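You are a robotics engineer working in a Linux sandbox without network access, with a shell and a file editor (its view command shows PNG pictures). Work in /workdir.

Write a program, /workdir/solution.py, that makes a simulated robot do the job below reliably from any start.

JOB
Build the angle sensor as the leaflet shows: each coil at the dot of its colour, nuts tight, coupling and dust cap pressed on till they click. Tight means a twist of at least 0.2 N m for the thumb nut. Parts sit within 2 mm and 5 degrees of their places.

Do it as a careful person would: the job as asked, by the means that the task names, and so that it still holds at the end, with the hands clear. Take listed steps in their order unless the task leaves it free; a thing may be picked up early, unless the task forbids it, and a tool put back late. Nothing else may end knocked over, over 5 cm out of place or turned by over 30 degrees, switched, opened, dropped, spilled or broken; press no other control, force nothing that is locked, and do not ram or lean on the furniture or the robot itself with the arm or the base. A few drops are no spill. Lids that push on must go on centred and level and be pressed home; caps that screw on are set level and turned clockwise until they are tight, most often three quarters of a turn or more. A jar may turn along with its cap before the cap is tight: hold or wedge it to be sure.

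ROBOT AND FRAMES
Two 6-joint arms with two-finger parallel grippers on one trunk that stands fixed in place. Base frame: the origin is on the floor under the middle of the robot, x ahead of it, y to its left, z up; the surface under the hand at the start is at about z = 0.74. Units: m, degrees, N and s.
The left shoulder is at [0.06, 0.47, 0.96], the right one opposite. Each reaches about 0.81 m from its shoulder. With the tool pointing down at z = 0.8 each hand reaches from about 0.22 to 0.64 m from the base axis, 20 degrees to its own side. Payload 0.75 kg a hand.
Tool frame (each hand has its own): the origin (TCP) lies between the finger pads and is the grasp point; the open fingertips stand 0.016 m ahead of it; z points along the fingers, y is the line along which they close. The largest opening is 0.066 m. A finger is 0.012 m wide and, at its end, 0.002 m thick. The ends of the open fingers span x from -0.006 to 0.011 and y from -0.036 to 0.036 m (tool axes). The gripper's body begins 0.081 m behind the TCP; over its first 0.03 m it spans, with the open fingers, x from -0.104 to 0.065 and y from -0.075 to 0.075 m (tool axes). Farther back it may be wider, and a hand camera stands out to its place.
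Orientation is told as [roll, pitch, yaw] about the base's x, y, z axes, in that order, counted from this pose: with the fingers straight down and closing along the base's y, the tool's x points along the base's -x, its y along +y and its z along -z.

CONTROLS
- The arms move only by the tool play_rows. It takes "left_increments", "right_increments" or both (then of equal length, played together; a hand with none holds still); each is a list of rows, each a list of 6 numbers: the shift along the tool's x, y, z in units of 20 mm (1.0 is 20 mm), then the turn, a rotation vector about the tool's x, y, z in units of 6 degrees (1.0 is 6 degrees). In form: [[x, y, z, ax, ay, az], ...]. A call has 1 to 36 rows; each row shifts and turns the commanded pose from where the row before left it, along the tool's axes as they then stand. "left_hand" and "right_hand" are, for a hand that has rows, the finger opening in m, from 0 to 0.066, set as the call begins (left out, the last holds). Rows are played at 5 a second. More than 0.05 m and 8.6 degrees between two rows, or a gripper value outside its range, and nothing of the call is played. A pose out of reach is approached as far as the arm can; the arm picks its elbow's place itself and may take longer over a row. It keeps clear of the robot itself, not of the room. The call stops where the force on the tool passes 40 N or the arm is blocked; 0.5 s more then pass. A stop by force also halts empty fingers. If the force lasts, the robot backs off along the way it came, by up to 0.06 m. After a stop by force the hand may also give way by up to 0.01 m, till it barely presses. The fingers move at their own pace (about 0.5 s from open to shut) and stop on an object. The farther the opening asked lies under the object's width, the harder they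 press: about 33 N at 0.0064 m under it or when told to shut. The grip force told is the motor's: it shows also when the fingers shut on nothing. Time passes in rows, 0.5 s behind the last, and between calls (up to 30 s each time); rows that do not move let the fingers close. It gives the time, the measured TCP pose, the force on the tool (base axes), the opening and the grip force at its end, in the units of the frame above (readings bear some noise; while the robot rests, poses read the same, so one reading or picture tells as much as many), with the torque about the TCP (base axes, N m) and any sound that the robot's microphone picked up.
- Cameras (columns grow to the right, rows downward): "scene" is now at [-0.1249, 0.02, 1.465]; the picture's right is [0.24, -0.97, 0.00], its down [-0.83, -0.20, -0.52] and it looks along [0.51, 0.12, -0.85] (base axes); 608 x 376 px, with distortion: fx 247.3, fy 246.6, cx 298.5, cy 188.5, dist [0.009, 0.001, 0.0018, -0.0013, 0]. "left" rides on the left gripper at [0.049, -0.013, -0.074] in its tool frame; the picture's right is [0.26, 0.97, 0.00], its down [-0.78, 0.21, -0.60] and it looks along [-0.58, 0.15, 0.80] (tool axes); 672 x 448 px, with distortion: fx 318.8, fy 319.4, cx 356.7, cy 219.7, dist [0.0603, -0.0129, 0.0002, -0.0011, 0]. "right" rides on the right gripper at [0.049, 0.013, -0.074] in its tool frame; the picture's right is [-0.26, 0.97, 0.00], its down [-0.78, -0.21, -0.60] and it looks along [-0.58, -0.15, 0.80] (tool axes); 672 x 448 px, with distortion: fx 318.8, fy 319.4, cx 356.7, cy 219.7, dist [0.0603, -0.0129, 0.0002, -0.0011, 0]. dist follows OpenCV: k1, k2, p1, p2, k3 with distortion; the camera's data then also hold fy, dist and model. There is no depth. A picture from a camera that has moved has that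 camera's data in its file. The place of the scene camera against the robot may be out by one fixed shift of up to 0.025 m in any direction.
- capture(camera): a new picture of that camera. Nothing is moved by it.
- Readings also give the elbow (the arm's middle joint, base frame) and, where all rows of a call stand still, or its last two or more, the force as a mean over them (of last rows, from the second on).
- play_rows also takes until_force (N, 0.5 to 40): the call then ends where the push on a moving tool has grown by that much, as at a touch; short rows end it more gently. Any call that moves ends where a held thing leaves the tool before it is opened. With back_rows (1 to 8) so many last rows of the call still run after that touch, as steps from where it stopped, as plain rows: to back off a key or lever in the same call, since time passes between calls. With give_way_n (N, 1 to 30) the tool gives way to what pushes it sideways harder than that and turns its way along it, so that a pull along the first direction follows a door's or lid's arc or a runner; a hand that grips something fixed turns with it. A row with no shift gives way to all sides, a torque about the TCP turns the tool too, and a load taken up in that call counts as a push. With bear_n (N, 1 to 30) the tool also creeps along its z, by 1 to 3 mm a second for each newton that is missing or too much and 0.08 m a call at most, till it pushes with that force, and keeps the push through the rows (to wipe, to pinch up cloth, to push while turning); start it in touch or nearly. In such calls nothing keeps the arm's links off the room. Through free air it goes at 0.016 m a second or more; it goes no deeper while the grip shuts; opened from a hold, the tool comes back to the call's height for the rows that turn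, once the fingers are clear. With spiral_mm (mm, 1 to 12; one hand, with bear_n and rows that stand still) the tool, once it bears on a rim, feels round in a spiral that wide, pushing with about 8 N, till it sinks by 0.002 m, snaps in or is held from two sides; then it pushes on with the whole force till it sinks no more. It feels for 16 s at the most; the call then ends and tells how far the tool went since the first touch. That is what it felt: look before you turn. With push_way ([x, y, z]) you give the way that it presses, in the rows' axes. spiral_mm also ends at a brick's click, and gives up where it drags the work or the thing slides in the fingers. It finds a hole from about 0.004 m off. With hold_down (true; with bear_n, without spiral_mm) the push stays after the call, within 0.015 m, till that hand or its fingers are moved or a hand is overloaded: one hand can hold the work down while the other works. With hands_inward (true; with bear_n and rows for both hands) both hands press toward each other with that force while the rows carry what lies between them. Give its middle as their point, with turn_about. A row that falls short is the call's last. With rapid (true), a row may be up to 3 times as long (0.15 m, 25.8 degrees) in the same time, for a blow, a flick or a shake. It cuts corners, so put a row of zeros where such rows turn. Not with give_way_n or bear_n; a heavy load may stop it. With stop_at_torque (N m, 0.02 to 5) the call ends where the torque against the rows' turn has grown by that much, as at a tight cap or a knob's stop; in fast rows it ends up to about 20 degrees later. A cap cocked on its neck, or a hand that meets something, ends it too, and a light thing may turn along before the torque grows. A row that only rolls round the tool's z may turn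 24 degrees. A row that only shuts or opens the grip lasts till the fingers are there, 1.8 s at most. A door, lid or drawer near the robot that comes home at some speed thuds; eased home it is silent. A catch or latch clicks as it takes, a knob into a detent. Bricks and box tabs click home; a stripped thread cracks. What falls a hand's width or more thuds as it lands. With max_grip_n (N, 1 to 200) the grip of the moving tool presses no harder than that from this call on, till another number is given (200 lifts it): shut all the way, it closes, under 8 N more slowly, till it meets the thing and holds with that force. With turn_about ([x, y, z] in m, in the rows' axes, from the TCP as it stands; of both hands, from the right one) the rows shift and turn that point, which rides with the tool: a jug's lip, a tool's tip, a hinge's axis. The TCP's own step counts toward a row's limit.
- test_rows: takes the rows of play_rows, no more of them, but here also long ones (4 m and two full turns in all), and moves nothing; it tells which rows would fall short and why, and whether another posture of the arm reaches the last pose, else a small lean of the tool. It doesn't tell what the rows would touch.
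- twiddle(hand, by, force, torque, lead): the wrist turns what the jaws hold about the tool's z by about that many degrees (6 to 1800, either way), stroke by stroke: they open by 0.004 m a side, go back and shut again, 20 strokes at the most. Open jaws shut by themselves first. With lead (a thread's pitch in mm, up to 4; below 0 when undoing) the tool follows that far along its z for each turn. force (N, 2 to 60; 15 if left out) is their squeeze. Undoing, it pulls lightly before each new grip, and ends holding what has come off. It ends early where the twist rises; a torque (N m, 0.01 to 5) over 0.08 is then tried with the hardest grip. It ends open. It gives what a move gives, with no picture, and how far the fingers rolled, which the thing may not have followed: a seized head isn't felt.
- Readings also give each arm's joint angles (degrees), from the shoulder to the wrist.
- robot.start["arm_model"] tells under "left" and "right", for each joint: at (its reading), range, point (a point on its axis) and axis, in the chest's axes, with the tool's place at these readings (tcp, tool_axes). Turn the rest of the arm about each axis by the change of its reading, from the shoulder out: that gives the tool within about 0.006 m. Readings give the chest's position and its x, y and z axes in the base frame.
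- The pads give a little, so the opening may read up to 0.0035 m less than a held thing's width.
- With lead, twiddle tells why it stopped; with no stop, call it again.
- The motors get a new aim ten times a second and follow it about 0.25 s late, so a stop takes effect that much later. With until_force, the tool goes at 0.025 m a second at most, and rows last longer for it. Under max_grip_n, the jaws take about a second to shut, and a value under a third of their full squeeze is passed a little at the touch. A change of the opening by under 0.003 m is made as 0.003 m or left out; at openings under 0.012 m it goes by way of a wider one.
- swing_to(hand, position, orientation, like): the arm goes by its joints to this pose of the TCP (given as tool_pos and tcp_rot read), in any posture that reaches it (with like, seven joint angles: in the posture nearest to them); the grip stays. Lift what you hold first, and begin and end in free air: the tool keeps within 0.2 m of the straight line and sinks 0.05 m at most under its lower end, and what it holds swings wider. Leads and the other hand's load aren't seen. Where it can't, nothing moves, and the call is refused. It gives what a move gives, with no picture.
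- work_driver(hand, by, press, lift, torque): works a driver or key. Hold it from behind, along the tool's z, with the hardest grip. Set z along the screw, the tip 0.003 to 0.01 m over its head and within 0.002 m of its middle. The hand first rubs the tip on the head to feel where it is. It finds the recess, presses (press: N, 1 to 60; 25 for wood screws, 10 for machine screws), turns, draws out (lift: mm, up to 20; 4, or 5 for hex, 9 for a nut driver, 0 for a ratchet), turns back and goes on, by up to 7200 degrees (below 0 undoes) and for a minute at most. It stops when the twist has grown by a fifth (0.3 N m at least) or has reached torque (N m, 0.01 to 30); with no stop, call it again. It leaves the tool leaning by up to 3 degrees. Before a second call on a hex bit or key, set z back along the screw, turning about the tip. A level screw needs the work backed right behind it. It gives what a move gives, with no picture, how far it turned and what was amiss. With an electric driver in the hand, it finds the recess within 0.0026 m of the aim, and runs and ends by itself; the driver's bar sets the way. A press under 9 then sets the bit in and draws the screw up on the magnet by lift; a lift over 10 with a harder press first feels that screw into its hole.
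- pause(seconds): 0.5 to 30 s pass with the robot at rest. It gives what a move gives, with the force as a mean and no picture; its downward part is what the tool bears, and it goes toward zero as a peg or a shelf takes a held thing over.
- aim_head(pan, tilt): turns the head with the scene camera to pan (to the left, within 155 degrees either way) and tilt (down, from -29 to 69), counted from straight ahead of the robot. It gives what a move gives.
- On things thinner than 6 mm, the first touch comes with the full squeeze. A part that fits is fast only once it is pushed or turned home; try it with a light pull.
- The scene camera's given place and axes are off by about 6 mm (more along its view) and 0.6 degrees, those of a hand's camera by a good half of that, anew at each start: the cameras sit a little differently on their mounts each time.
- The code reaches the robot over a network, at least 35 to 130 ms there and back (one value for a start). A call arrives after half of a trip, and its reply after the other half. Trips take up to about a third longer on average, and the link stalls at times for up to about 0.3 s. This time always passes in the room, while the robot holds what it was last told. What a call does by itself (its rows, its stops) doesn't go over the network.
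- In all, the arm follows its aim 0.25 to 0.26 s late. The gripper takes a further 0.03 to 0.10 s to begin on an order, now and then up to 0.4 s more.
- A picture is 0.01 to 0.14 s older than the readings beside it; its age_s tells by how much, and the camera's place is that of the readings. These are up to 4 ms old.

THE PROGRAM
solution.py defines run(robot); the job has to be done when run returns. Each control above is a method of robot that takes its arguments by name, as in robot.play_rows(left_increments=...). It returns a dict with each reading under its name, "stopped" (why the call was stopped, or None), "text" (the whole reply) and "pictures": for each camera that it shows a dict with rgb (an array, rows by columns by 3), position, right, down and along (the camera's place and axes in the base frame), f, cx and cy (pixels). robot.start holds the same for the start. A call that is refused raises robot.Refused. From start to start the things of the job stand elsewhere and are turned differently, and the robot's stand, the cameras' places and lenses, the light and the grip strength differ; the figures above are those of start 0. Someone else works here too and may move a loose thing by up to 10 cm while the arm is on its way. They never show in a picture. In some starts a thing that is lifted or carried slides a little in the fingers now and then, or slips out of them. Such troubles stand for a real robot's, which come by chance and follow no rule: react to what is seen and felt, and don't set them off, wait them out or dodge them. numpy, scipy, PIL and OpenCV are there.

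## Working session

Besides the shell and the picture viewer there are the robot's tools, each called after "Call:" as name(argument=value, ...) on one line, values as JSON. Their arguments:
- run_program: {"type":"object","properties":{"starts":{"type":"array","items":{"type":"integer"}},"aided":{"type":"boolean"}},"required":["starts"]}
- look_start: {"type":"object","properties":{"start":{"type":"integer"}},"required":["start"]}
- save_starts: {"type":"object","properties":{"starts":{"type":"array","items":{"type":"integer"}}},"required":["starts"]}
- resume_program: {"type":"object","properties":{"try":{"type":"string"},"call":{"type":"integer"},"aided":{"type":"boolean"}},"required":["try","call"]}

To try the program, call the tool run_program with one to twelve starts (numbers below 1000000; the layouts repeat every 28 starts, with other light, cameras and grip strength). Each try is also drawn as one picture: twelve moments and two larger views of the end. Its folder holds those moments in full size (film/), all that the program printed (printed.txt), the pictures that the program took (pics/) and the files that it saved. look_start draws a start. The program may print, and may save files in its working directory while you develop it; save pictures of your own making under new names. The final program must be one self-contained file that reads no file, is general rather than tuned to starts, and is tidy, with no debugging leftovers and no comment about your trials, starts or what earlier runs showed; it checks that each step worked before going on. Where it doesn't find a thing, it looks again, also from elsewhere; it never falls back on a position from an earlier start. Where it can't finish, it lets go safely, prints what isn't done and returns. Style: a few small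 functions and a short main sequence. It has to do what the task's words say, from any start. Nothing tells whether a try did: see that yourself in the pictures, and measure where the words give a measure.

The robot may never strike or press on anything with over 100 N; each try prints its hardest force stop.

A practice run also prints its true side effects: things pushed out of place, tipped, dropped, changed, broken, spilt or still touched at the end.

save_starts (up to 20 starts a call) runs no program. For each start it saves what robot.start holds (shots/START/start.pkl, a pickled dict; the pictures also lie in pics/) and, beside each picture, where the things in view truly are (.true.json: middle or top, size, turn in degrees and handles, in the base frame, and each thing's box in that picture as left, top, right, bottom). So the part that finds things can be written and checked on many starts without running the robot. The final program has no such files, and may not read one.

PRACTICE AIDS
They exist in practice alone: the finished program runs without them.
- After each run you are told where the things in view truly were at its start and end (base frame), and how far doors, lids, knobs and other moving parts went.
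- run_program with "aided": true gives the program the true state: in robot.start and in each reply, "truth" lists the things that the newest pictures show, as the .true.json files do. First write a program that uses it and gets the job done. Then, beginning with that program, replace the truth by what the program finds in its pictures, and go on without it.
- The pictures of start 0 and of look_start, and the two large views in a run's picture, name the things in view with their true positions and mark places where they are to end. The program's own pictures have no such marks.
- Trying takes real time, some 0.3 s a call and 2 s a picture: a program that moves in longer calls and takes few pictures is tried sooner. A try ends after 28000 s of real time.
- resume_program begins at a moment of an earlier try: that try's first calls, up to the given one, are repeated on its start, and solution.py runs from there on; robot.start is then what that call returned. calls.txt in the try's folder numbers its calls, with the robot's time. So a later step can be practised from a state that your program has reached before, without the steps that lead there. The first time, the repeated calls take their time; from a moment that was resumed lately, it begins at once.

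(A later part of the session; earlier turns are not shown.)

View /workdir/v/a.png

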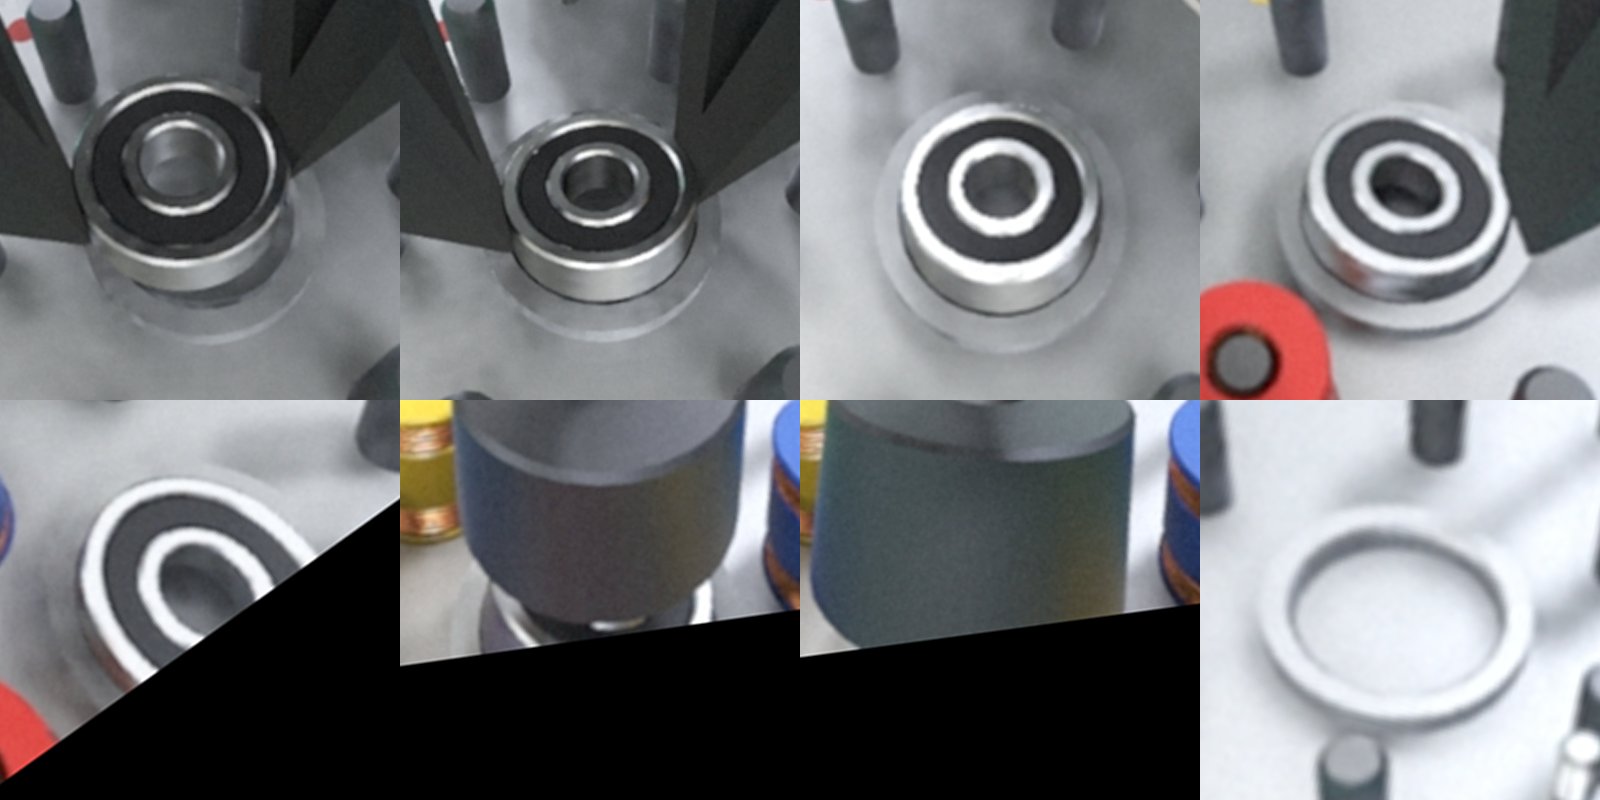

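```bash
cd /workdir && ls && wc -l src/*.py exp/*.py && cat src/a_geom.py src/b_vis.py
```

```text
cams7.pkl
cams7b.pkl
dev.py
exp
mk.sh
mont.py
pics
runs
shots
solution.py
src
start0
t1.py
t10.py
t11.py
t12.py
t13.py
t14.py
t15.py
t16.py
t17.py
t18.py
t19.py
t2.py
t20.py
t21.py
t3.py
t4.py
t5.py
t6.py
t7.py
t8.py
t9.py
v
   73 src/a_geom.py
  235 src/b_vis.py
  179 src/c_arm.py
   58 src/d_models.py
  197 src/e_bench.py
   38 src/f_survey.py
   80 src/g_plan.py
   91 src/h_hand.py
   21 exp/e1.py
   30 exp/e2.py
   28 exp/e3.py
   24 exp/e4.py
   16 exp/e5.py
   18 exp/e6.py
   37 exp/e7.py
   66 exp/kin.py
   28 exp/lib.py
 1219 total
import itertools
from collections import namedtuple

import cv2
import numpy as np
from scipy.optimize import least_squares
from scipy.spatial.transform import Rotation

MM = 0.001
DEG = np.pi / 180
UP = np.array([0.0, 0.0, 1.0])
DEBUG = []


# ---------------------------------------------------------------- poses

def turn(vector):
    return cv2.Rodrigues(np.asarray(vector, float))[0]


def turn_of(matrix):
    return Rotation.from_matrix(matrix).as_rotvec()


def rot_y(angle):
    return turn([0, angle, 0])


def rot_z(angle):
    return turn([0, 0, angle])


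def pose(place=(0, 0, 0), axes=np.eye(3)):
    out = np.eye(4)
    out[:3, :3], out[:3, 3] = axes, place
    return out


def inv(a):
    return pose(-a[:3, :3].T @ a[:3, 3], a[:3, :3].T)


def carry(a, points):
    return np.asarray(points) @ a[:3, :3].T + a[:3, 3]


def shifted(a, by):
    return pose(a[:3, 3] + by, a[:3, :3])


def nudged(a, step):
    """The pose shifted by step[:3] and turned about its own origin by step[3:]."""
    return pose(a[:3, 3] + step[:3], turn(step[3:]) @ a[:3, :3])


def step_between(a, b):
    return np.r_[b[:3, 3] - a[:3, 3], turn_of(b[:3, :3] @ a[:3, :3].T)]


def unit(v):
    return v / np.maximum(np.linalg.norm(v, axis=-1, keepdims=True), 1e-12)


def polar(radius, degrees):
    return radius * np.cos(degrees * DEG), radius * np.sin(degrees * DEG)


def yaw_of(a):
    return np.arctan2(a[1, 0], a[0, 0])


def wrap(angle):
    return (angle + np.pi) % (2 * np.pi) - np.pi


# ---------------------------------------------------------------- shapes and their outlines

def tube(radius, z0, z1, at=(0, 0), bore=0.0, edges="tbs"):
    """An upright tube in mm. edges: t top rim, b bottom rim, s sides, i and j the bore's rims."""
    return at[0] * MM, at[1] * MM, z0 * MM, z1 * MM, radius * MM, bore * MM, edges


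def ring(radius, z, at=(0, 0)):
    return at[0] * MM, at[1] * MM, z * MM, radius * MM


def polygon(corners, z):
    points = [np.array([x, y, z]) * MM for x, y in corners]
    return list(zip(points, points[1:] + points[:1]))


class Shape:
    """A rigid thing made of upright tubes, with further circles and lines that show on it."""

    def __init__(self, tubes, rings=(), lines=()):
        self.pieces = list(tubes), list(rings), list(lines)
        self.tubes = np.array([t[:6] for t in tubes])
        rings, sides = list(rings), []
        for x, y, z0, z1, radius, bore, edges in tubes:
            rims = {"t": (z1, radius), "b": (z0, radius), "i": (z1, bore), "j": (z0, bore)}
            rings += [(x, y) + rims[e] for e in edges if e in rims]
            if "s" in edges:
                count = int(np.clip((z1 - z0) / (1.7 * MM), 1, 24))
                heights = z0 + (np.arange(count) + 0.5) / count * (z1 - z0)
                sides += [(x, y, z, radius, way) for z in heights for way in (-1, 1)]
        self.sides = np.array(sides).reshape(-1, 5)
        points, ways = [], []
        for x, y, z, radius in rings:
            count = int(np.clip(radius / (0.27 * MM), 16, 110))
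            a = (np.arange(count) + 0.5) / count * 2 * np.pi
            points.append(np.c_[x + radius * np.cos(a), y + radius * np.sin(a), z + 0 * a])
            ways.append(np.c_[-np.sin(a), np.cos(a), 0 * a])
        for start, end in lines:
            count = int(np.clip(np.linalg.norm(end - start) / (3.1 * MM), 3, 36))
            points.append(start + np.outer((np.arange(count) + 0.5) / count, end - start))
            ways.append(np.tile(unit(end - start), (count, 1)))
        self.points, self.ways = np.vstack(points), np.vstack(ways)

    def joined(self, other, by):
        """This shape with another one set upright on it."""
        tubes, rings, lines = other.pieces
        return Shape(self.pieces[0] + [(t[0] + by[0], t[1] + by[1], t[2] + by[2], t[3] + by[2]) + t[4:] for t in tubes],
                     self.pieces[1] + [(r[0] + by[0], r[1] + by[1], r[2] + by[2], r[3]) for r in rings],
                     self.pieces[2] + [(a + by, b + by) for a, b in lines])

    def gap(self, points):
        """The least distance from points (in the shape's frame, last but one axis) to its tubes."""
        x, y, z0, z1, radius, _ = self.tubes.T
        side = np.hypot(points[..., 0, None] - x, points[..., 1, None] - y) - radius
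        end = np.maximum(z0 - points[..., 2, None], points[..., 2, None] - z1)
        outside = np.hypot(np.maximum(side, 0), np.maximum(end, 0))
        return (outside + np.minimum(np.maximum(side, end), 0)).min((-1, -2))

    def outline(self, eye):
        """Points on the edges as seen from eye, and the edges' directions there."""
        away = eye[:2] - self.sides[:, :2]
        radius = self.sides[:, 3]
        spread = np.arccos(np.minimum(radius / np.maximum(np.linalg.norm(away, axis=1), 1e-9), 1))
        a = np.arctan2(away[:, 1], away[:, 0]) + self.sides[:, 4] * spread
        sides = self.sides[:, :3] + radius[:, None] * np.c_[np.cos(a), np.sin(a), 0 * a]
        return np.vstack([self.points, sides]), np.vstack([self.ways, np.tile(UP, (len(a), 1))])

    def hides(self, eye, points, grow):
        """Which points the tubes, made larger by grow, hide from eye."""
        ray = points - eye
        x, y, z0, z1, radius, bore = (c[None, :] for c in self.tubes.T)
        dx, dy, dz = (np.where(abs(c) < 1e-9, 1e-9, c)[:, None] for c in ray.T)
        low, high = (z0 - grow - eye[2]) / dz, (z1 + grow - eye[2]) / dz
        flat = dx * dx + dy * dy
        middle = ((x - eye[0]) * dx + (y - eye[1]) * dy) / flat
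        miss = (x - eye[0]) ** 2 + (y - eye[1]) ** 2 - middle ** 2 * flat
        outer = np.sqrt(np.maximum((radius + grow) ** 2 - miss, 0) / flat)
        inner = np.sqrt(np.maximum(np.where(bore > 0, bore - grow, 0) ** 2 - miss, 0) / flat)
        enter = np.maximum(np.maximum(np.minimum(low, high), middle - outer), 0)
        leave = np.minimum(np.minimum(np.maximum(low, high), middle + outer), 1)
        return ((enter < leave) & ((enter < middle - inner) | (leave > middle + inner))).any(1)


def camera_pose(picture):
    axes = np.stack([picture["right"], picture["down"], picture["along"]], 1)
    return pose(picture["position"], turn(turn_of(axes)))


class View:
    """A picture, the pose of its camera, and the part of it that the fingers leave free."""

    def __init__(self, picture, camera):
        self.rgb, self.camera = picture["rgb"], camera
        self.matrix = np.array([[picture["f"], 0, picture["cx"]], [0, picture["fy"], picture["cy"]], [0, 0, 1]])
        self.dist = np.asarray(picture["dist"], float)
        self.free = np.zeros(self.rgb.shape[:2], np.uint8)
        self.free[3:-3, 3:-3] = 1
        self.smooth = cv2.GaussianBlur(self.rgb.astype(np.float32), (0, 0), 0.7)
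        self.slopes = [cv2.Scharr(self.smooth, cv2.CV_32F, 1 - k, k, scale=1 / 32) for k in (0, 1)]

    def pixels(self, points, camera=None):
        """Where the points show; those behind the camera land outside the picture."""
        local = carry(inv(self.camera if camera is None else camera), points)
        depth = np.maximum(local[..., 2], 1e-3)
        x, y = np.clip(local[..., 0] / depth, -1.9, 1.9), np.clip(local[..., 1] / depth, -1.9, 1.9)
        k1, k2, p1, p2, _ = self.dist
        r2 = x * x + y * y
        gain = 1 + k1 * r2 + k2 * np.minimum(r2, 3) ** 2
        u = x * gain + 2 * p1 * x * y + p2 * (r2 + 2 * x * x)
        v = y * gain + p1 * (r2 + 2 * y * y) + 2 * p2 * x * y
        out = np.stack([u, v], -1) * self.matrix.diagonal()[:2] + self.matrix[:2, 2]
        return np.where(local[..., 2:] > 0.01, out, -1e3)

    def rays(self, pixels):
        flat = cv2.undistortPoints(np.asarray(pixels, float).reshape(-1, 1, 2), self.matrix, self.dist)[:, 0]
        return np.c_[flat, np.ones(len(flat))] @ self.camera[:3, :3].T

    def at_height(self, pixels, z):
        rays, eye = self.rays(pixels), self.camera[:3, 3]
        return eye + rays * ((z - eye[2]) / np.minimum(rays[:, 2], -1e-3))[:, None]

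    def sample(self, image, pixels):
        grid = np.asarray(pixels, np.float32).reshape(len(pixels), -1, 2)
        out = cv2.remap(image, grid, None, cv2.INTER_LINEAR)
        return out.reshape(pixels.shape[:-1] + image.shape[2:])

    def shows(self, pixels):
        u, v = np.rint(pixels).astype(int).T
        height, width = self.free.shape
        return self.free[np.clip(v, 0, height - 1), np.clip(u, 0, width - 1)] > 0

    def edge_strength(self, pixels, normals):
        """How much more the colour changes across the expected edge than along it."""
        gx, gy = (self.sample(s, pixels) for s in self.slopes)
        nx, ny = normals[:, 0, None, None], normals[:, 1, None, None]
        across = np.linalg.norm(gx * nx + gy * ny, axis=-1)
        along = np.linalg.norm(gx * ny - gy * nx, axis=-1)
        return np.maximum(across - along, 0)


Edges = namedtuple("Edges", "points pixels normals index")
Fit = namedtuple("Fit", "pose score count information")


def visible_edges(view, shape, place, others=()):
    """The edges of a shape at this place that the picture should show."""
    eye = view.camera[:3, 3]
    own_eye = carry(inv(place), eye)
    points, ways = shape.outline(own_eye)
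    world = carry(place, points)
    pixels = view.pixels(world)
    index = np.flatnonzero(view.shows(pixels))
    index = index[~shape.hides(own_eye, points[index], -0.15 * MM)]
    for other, other_place in others:
        back = inv(other_place)
        index = index[~other.hides(carry(back, eye), carry(back, world[index]), 0.6 * MM)]
    way = view.pixels(carry(place, points[index] + 0.2 * MM * ways[index])) - pixels[index]
    return Edges(world[index], pixels[index], unit(way[:, ::-1] * [1, -1]), index)


def find_edges(view, edges, reach):
    """For each expected edge point, the offset in pixels to the likeliest edge and its weight."""
    offsets = np.arange(-reach - 0.5, reach + 0.6, 0.5)
    strength = view.edge_strength(edges.pixels[:, None] + offsets[:, None] * edges.normals[:, None], edges.normals)
    middle = strength[:, 1:-1]
    peak = (middle >= strength[:, :-2]) & (middle > strength[:, 2:])
    merit = peak * middle / (middle + 6) * np.exp(-0.5 * (offsets[1:-1] / (0.8 * reach)) ** 2)
    best = merit.argmax(1)
    rows = np.arange(len(best))
    a, b, c = (strength[rows, best + k] for k in range(3))
    offset = offsets[best + 1] + 0.25 * np.clip((a - c) / np.minimum(a - 2 * b + c, -1e-6), -1, 1)
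    return offset, peak[rows, best] * b * b / (b * b + 25)


def edge_gains(view, edges, centre):
    """Pixels that each edge point moves across its edge per shift and per turn about centre."""
    local = carry(inv(view.camera), edges.points)
    scale = view.matrix[0, 0] / local[:, 2:]
    push = np.c_[edges.normals, -(edges.normals * local[:, :2]).sum(1) / local[:, 2]] * scale
    push = push @ view.camera[:3, :3].T
    return np.c_[push, np.cross(edges.points - centre, push)]


def fit_shape(view, shape, guess, spread, others=(), reaches=(6, 4, 3, 2, 2, 1.5), start=None):
    """Pulls a shape onto the picture's edges. spread is the covariance of the guess."""
    prior = np.linalg.inv(spread)
    place, information = guess if start is None else start, prior
    for reach in reaches:
        edges = visible_edges(view, shape, place, others)
        if len(edges.index) < 8:
            return Fit(guess, 0.0, 0, prior)
        offset, weight = find_edges(view, edges, reach)
        gains, drift, step = edge_gains(view, edges, place[:3, 3]), step_between(guess, place), np.zeros(6)
        for width in (0.7 * reach, 0.4 * reach, 0.3 * reach):
            trust = weight / (1 + ((offset - gains @ step) / width) ** 2) ** 2
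            trust *= 0.5 / max(0.3 * reach, 0.5) ** 2
            information = prior + gains.T @ (trust[:, None] * gains)
            step = np.linalg.solve(information, gains.T @ (trust * offset) - prior @ drift)
        place = nudged(place, step)
    score = np.mean(weight / (1 + ((offset - gains @ step) / 0.8) ** 4))
    return Fit(place, score, len(offset), information)


def likely_shifts(view, edges, reach, count):
    """The shifts of the picture, within reach pixels, at which the edges fit best."""
    stride = max(1.0, reach / 22)
    line = np.arange(-reach, reach + 0.1, stride)
    shifts = np.stack(np.meshgrid(line, line), -1).reshape(-1, 2)
    pick = np.linspace(0, len(edges.index) - 1, min(len(edges.index), 120)).astype(int)
    strength = view.edge_strength(edges.pixels[pick, None] + shifts, edges.normals[pick])
    merit = (strength / (strength + 4)).mean(0).reshape(len(line), -1)
    peaks = np.flatnonzero(merit == cv2.dilate(merit, np.ones((5, 5))))
    return shifts[peaks[np.argsort(-merit.ravel()[peaks])[:count]]]


def search_shape(view, shape, guess, spread, others=(), reach=20, count=3, reaches=(4, 3, 2, 2, 1.5)):
    """As fit_shape, from a guess that may be out by up to reach pixels."""
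    edges = visible_edges(view, shape, guess, others)
    if len(edges.index) < 8:
        return Fit(guess, 0.0, 0, np.linalg.inv(spread))
    gains = edge_gains(view, edges, guess[:3, 3])
    solve = np.linalg.solve(np.linalg.inv(spread) + gains.T @ gains, gains.T)
    fits = [fit_shape(view, shape, guess, spread, others, reaches, nudged(guess, solve @ (edges.normals @ shift)))
            for shift in likely_shifts(view, edges, reach, count)]
    return max(fits, key=lambda fit: fit.score * min(1, fit.count / (0.7 * len(edges.index))))


def spread_of(shift_mm, turn_deg, axes=np.eye(3), lever=np.zeros(3)):
    """Covariance of a pose that may shift along and turn about these axes; lever leads from the pivot to it."""
    frame = np.kron(np.eye(2), axes)
    frame[:3, 3:] = np.cross(lever, np.eye(3)) @ axes
    sigma = np.r_[np.broadcast_to(shift_mm, 3) * MM, np.broadcast_to(turn_deg, 3) * DEG]
    return frame @ np.diag(sigma ** 2) @ frame.T
```

```bash
cd /workdir && cat src/c_arm.py src/d_models.py
```

```text
# ---------------------------------------------------------------- the arms

SIDES = {"left": -1, "right": 1}
DOWN = np.diag([-1.0, 1.0, -1.0])
UPPER_ARM, UPPER_ARM_BEND, FOREARM, HAND = np.hypot(0.0595, 0.3), np.arctan2(0.0595, 0.3), 0.3, 0.1997
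JOINT_LOW = np.array([-75, -98, 28, -169, 10, -169]) * DEG
JOINT_HIGH = np.array([125, 68, 170, 169, 121, 169]) * DEG
FRICTION = np.array([0.2, 0.65, 0.36, 0.07, 0.08, 0.2]) * DEG
ROW_UNITS = np.array([20 * MM] * 3 + [6 * DEG] * 3)
OPEN = 0.066
FINGER = np.array([(14.6, -1.4, 9.2, 0.2, 2.3), (-42, -26, 24.3, 5, 27), (-47, -28, 28, 5.4, 29), (-54, -29, 29.8, 6, 30),
                   (-61, -29, 26, 6, 30), (-81, -24, 22, 4, 30)]) * MM  # sections: z, span in x, span in y


def box_points(x, y, z, pitch):
    """Points on the faces of a box whose spans are given in mm."""
    lines = [np.linspace(low, high, int((high - low) / pitch) + 2) for low, high in (x, y, z)]
    grid = np.stack(np.meshgrid(*lines), -1).reshape(-1, 3)
    return grid[((grid == grid.min(0)) | (grid == grid.max(0))).any(1)] * MM


def finger_points(opening, heights, across):
    """Points round one finger's sections at these heights along the tool."""
    x0, x1, y0, y1 = (np.interp(-heights, -FINGER[:, 0], column)[:, None] for column in FINGER.T[1:])
    a, b = (g.ravel() for g in np.meshgrid(np.linspace(0, 1, across), [0, 0.5, 1]))
    points = np.broadcast_arrays(x0 + a * (x1 - x0), opening / 2 + y0 + b * (y1 - y0), heights[:, None])
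    return np.stack(points, -1).reshape(-1, 3)


def gripper_points(side, opening):
    finger = finger_points(opening, np.r_[14.6:-20:-3.5, -20:-82:-6] * MM, 6)
    camera = box_points((-7.5, 7.5), (-7.5, 7.5), (-15, 0), 5) @ turn(np.array([-0.15 * side, -0.62, 0])).T
    return np.vstack([finger, finger * [1, -1, 1], camera + np.array([49, 13 * side, -74]) * MM,
                      box_points((-30, 30), (-75, 75), (-106, -81), 12), box_points((30, 60), (-20, 20), (-104, -90), 10),
                      box_points((-104, -66), (-48, 48), (-145, -105), 19), box_points((-36, 36), (-36, 36), (-230, -106), 30)])


def shoulder(side):
    return np.array([0.06, -0.47 * side, 0.96])


def tool_pose(side, q):
    heading = rot_z(side * q[0])
    reach = UPPER_ARM * rot_y(q[1] + UPPER_ARM_BEND)[:, 2] + FOREARM * rot_y(q[1] + q[2])[:, 2]
    axes = heading @ rot_y(q[1] + q[2]) @ rot_z(side * q[3]) @ rot_y(q[4]) @ rot_z(side * q[5])
    return pose(shoulder(side) + heading @ reach + HAND * axes[:, 2], axes)


def joints_for(side, tool):
    """Joint angles for a tool pose or a stack of them; a pose out of reach gives a straight elbow."""
    wrist = tool[..., :3, 3] - HAND * tool[..., :3, 2] - shoulder(side)
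    heading = np.arctan2(wrist[..., 1], wrist[..., 0])
    out, up = np.hypot(wrist[..., 0], wrist[..., 1]), wrist[..., 2]
    bend = np.arccos(np.clip((out ** 2 + up ** 2 - UPPER_ARM ** 2 - FOREARM ** 2) / (2 * UPPER_ARM * FOREARM), -1, 1))
    lean = np.arctan2(out, up) - np.arctan2(FOREARM * np.sin(bend), UPPER_ARM + FOREARM * np.cos(bend))
    forearm = Rotation.from_euler("ZY", np.stack([heading, lean + bend], -1)).as_matrix()
    m = np.swapaxes(forearm, -1, -2) @ tool[..., :3, :3]
    return np.stack([side * heading, lean - UPPER_ARM_BEND, bend + UPPER_ARM_BEND,
                     side * np.arctan2(m[..., 1, 2], m[..., 0, 2]), np.arccos(np.clip(m[..., 2, 2], -1, 1)),
                     side * np.arctan2(m[..., 2, 1], -m[..., 2, 0])], -1)


def jacobian(side, q):
    tool = tool_pose(side, q)
    return np.array([step_between(tool, tool_pose(side, q + step)) for step in 1e-5 * np.eye(6)]).T / 1e-5


def sag(side, q):
    """How far the joints give under the weight of the arm."""
    lever = -jacobian(side, q)[2]
    upper, fore = lever[1] - lever[2], FOREARM * np.sin(q[1] + q[2])
    hand = lever[2] - fore
    return np.array([0, 3 * upper + 2.1 * fore + 0.5 * hand, 1.9 * fore + hand, 3.3 * lever[3], 1.6 * lever[4], 0]) * DEG


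def line_between(a, b, stride, swing=7 * DEG):
    """Poses along the straight way from a to b, b included."""
    step = step_between(a, b)
    count = max(1, int(np.ceil(max(np.linalg.norm(step[:3]) / stride, np.linalg.norm(step[3:]) / swing) - 0.05)))
    return [nudged(a, step * (k + 1) / count) for k in range(count)]


class Arm:
    """One arm. Poses are true ones: the joints' offsets, sag and friction are allowed for here."""

    def __init__(self, robot, name):
        self.robot, self.name, self.side = robot, name, SIDES[name]
        self.offsets, self.bias, self.way = np.zeros(6), np.zeros(6), np.zeros(6)
        self.take(robot.start)
        self.goal, self.command = self.joints, self.reading
        self.nominal_mount = self.mount = inv(self.reading) @ camera_pose(robot.start["pictures"][name])
        self.lens = View(robot.start["pictures"][name], self.mount)
        self.mask_fingers(self.lens)

    def take(self, reply):
        self.reply = reply
        axes = Rotation.from_euler("xyz", reply[self.name + "_tcp_rot"], degrees=True).as_matrix() @ DOWN
        self.reading = pose(reply[self.name + "_tool_pos"], axes)
        self.width = reply[self.name + "_width"]

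    @property
    def joints(self):
        return joints_for(self.side, self.reading) + self.offsets

    @property
    def tool(self):
        return tool_pose(self.side, self.joints)

    def room(self, tools):
        """The least room that any joint has left in these poses."""
        q = joints_for(self.side, tools) - self.offsets
        return np.minimum(q - JOINT_LOW, JOINT_HIGH - q).min(-1)

    def aim(self, tool):
        """The pose to command next so that the tool comes to this one."""
        q = joints_for(self.side, tool)
        self.way = np.clip(self.way + (q - self.goal) / (0.04 * DEG), -1, 1)
        self.goal = q
        q = q - self.offsets - sag(self.side, q) - self.bias + FRICTION * self.way
        return tool_pose(self.side, np.clip(q, JOINT_LOW - 4 * DEG, JOINT_HIGH + 4 * DEG))

    def rows_to(self, command):
        rows = []
        for stop in line_between(self.command, command, 45 * MM, 8 * DEG):
            step = inv(self.command) @ stop
            row = np.round(np.r_[step[:3, 3], turn_of(step[:3, :3])] / ROW_UNITS, 2)
            self.command = self.command @ pose((row * ROW_UNITS)[:3], turn((row * ROW_UNITS)[3:]))
            rows.append(row.tolist())
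        return rows

    def play(self, rows, opening=None, **options):
        if opening is not None:
            options[self.name + "_hand"] = float(np.clip(opening, 0, 0.066))
        for first in range(0, len(rows), 36):
            self.take(self.robot.play_rows(**{self.name + "_increments": rows[first:first + 36]}, **options))
            if self.reply["stopped"]:
                break
        return self.reply

    def follow(self, tools, **options):
        return self.play([row for tool in tools for row in self.rows_to(self.aim(tool))], **options)

    def learn(self):
        """After a move through free air, takes what is left of the error as the joints' bias."""
        self.bias = np.clip(self.bias + self.joints - self.goal, -2 * DEG, 2 * DEG)
        self.goal = self.joints

    def move(self, tool, stride=20 * MM, **options):
        return self.follow(line_between(tool_pose(self.side, self.goal), tool, stride), **options)

    def swing(self, tool):
        self.bias[:] = 0
        command = self.aim(tool)
        self.take(self.robot.swing_to(
            hand=self.name, position=command[:3, 3].tolist(),
            orientation=Rotation.from_matrix(command[:3, :3] @ DOWN).as_euler("xyz", degrees=True).tolist(),
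            like=np.insert(joints_for(self.side, command) / DEG, 2, 0).tolist()))
        self.command = command

    def grip(self, opening, **options):
        return self.play([[0] * 6], opening, **options)

    def look(self):
        picture = self.robot.capture(camera=self.name)["pictures"][self.name]
        read = joints_for(self.side, camera_pose(picture) @ inv(self.nominal_mount))
        view = View(picture, tool_pose(self.side, read + self.offsets) @ self.mount)
        view.read_joints = read
        self.mask_fingers(view)
        return view

    def mask_fingers(self, view):
        for (top, *_), (bottom, *_) in zip(FINGER, FINGER[1:]):
            for way in (1, -1):
                pixels = view.pixels(finger_points(self.width, np.linspace(top, bottom, 5), 5) * [1, way, 1], self.mount)
                hull = cv2.convexHull(np.rint(pixels[pixels[:, 0] > -999]).astype(np.int32))
                cv2.fillConvexPoly(view.free, hull, 0)
                cv2.polylines(view.free, [hull], True, 0, 7 if top == FINGER[0, 0] else 15)


# ---------------------------------------------------------------- the sensor and its parts (mm)

TABLE, BASE_TOP = 0.74, 0.76
CORES = [polar(40, 30 + 60 * k) for k in range(6)]
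DOTS = [polar(60, 30 + 60 * k) for k in range(6)]
RODS = [polar(60, 120 * k) for k in range(3)]
FIXTURE = (81.4, 104.6)
CORNERS = [(1, 1), (-1, 1), (-1, -1), (1, -1)]

BASE = Shape(
    [tube(69.3, -8.5, 0, edges="t"), tube(20.9, 0, 5.8, bore=16.5, edges="ti")]
    + [tube(4.75, 0, 22.5, at, edges="bs") for at in CORES] + [tube(3.53, 22.5, 24.85, at, edges="t") for at in CORES]
    + [tube(2.77, 0, 47, at, edges="s") for at in RODS] + [tube(3, 47, 57.4, at, edges="ts") for at in RODS]
    + [tube(4.32, -8.5, -5.74, (69.94 * a, 93.03 * b), edges="t") for a, b in CORNERS],
    [ring(3.26, 0.1, at) for at in DOTS],
    polygon([(FIXTURE[0] * a, FIXTURE[1] * b) for a, b in CORNERS], -8.5)
    + polygon([(-60.9 + 4.6 * a, 13.14 * b) for a, b in CORNERS], 0.1))

CONNECTOR = (-45, 0)

# grip: the point that the fingertips take, width: the part's size there, reach: how far it slides on until it is home,
# drop: how far above home it is let go, keyed: its turn matters, flips: either end may be up.
Kind = namedtuple("Kind", "name shape grip width reach drop force keyed flips")


def kind(name, shape, grip, width, reach, drop=0.0, force=20, keyed=False, flips=False):
    return Kind(name, shape, np.array(grip) * MM, width * MM, reach * MM, drop * MM, force, keyed, flips)


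BEARING = kind("bearing", Shape([tube(15.85, 0, 10, bore=6, edges="tbsi")], [ring(13.35, 10), ring(8.4, 10)]),
               (0, 0, 6), 32, 6, drop=3)
COIL = kind("coil", Shape([tube(12, 0.1, 1.5, edges="b"), tube(11, 1.5, 24.5, edges=""), tube(11.5, 7.1, 19),
                           tube(12, 24.5, 25.9, bore=5.3, edges="ti")]), (0, 0, 18), 24, 25, flips=True)
SHAFT = kind("shaft", Shape([tube(5.75, 0, 12, edges="bs"), tube(18.9, 12, 32), tube(5.8, 32, 68), tube(3.9, 68, 77.5, edges="s"),
                             tube(3.1, 77.5, 79, edges="t")]), (0, 0, 52), 11.6, 10)
SPACER = kind("spacer", Shape([tube(7.1, 0, 37.9, bore=3.15, edges="tbsi")]), (0, 0, 27), 14, 57.4, flips=True)
BOARD = kind("board", Shape([tube(68, 0, 1.9, bore=9.8, edges="ti"), tube(9, 1.9, 15, CONNECTOR), tube(6.8, 15, 26, CONNECTOR)],
                            [ring(radius, 1.9, at) for at in RODS for radius in (3.25, 6.1)]),
             CONNECTOR + (9,), 18, 19.4, force=40, keyed=True)
PLATE = kind("end plate", Shape([tube(70, 8, 12, bore=10, edges="tb"), tube(21, 12, 22, bore=17.1, edges="tbsi"),
                                 tube(21, 12, 15, bore=10.1, edges="i")] + [tube(6.5, 0, 8, at, edges="bs") for at in RODS],
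                                [ring(3.25, 12, at) for at in RODS] + [ring(10.15, 12, CONNECTOR)]),
             (0, 0, 17.5), 42, 17.4, force=40, keyed=True)
NUT = kind("thumb nut", Shape([tube(7, 0, 5, edges=""), tube(12.9, 5, 13.4, edges="bs"), tube(12.7, 13.4, 14, bore=3.45, edges="ti")]),
           (0, 0, 9.5), 26, 5.4)
CAP = kind("dust cap", Shape([tube(10.4, 0, 13.7)]), (0, 0, 8), 21, 11)
COUPLING = kind("coupling", Shape([tube(12.05, 0, 15.5)]), (0, 0, 9), 24, 11)


def height_of(kind):
    return kind.shape.tubes[:, 3].max()


class Part:
    def __init__(self, kind, place, colour=None):
        self.kind, self.shape, self.pose, self.colour, self.loose = kind, kind.shape, place, colour, True
```

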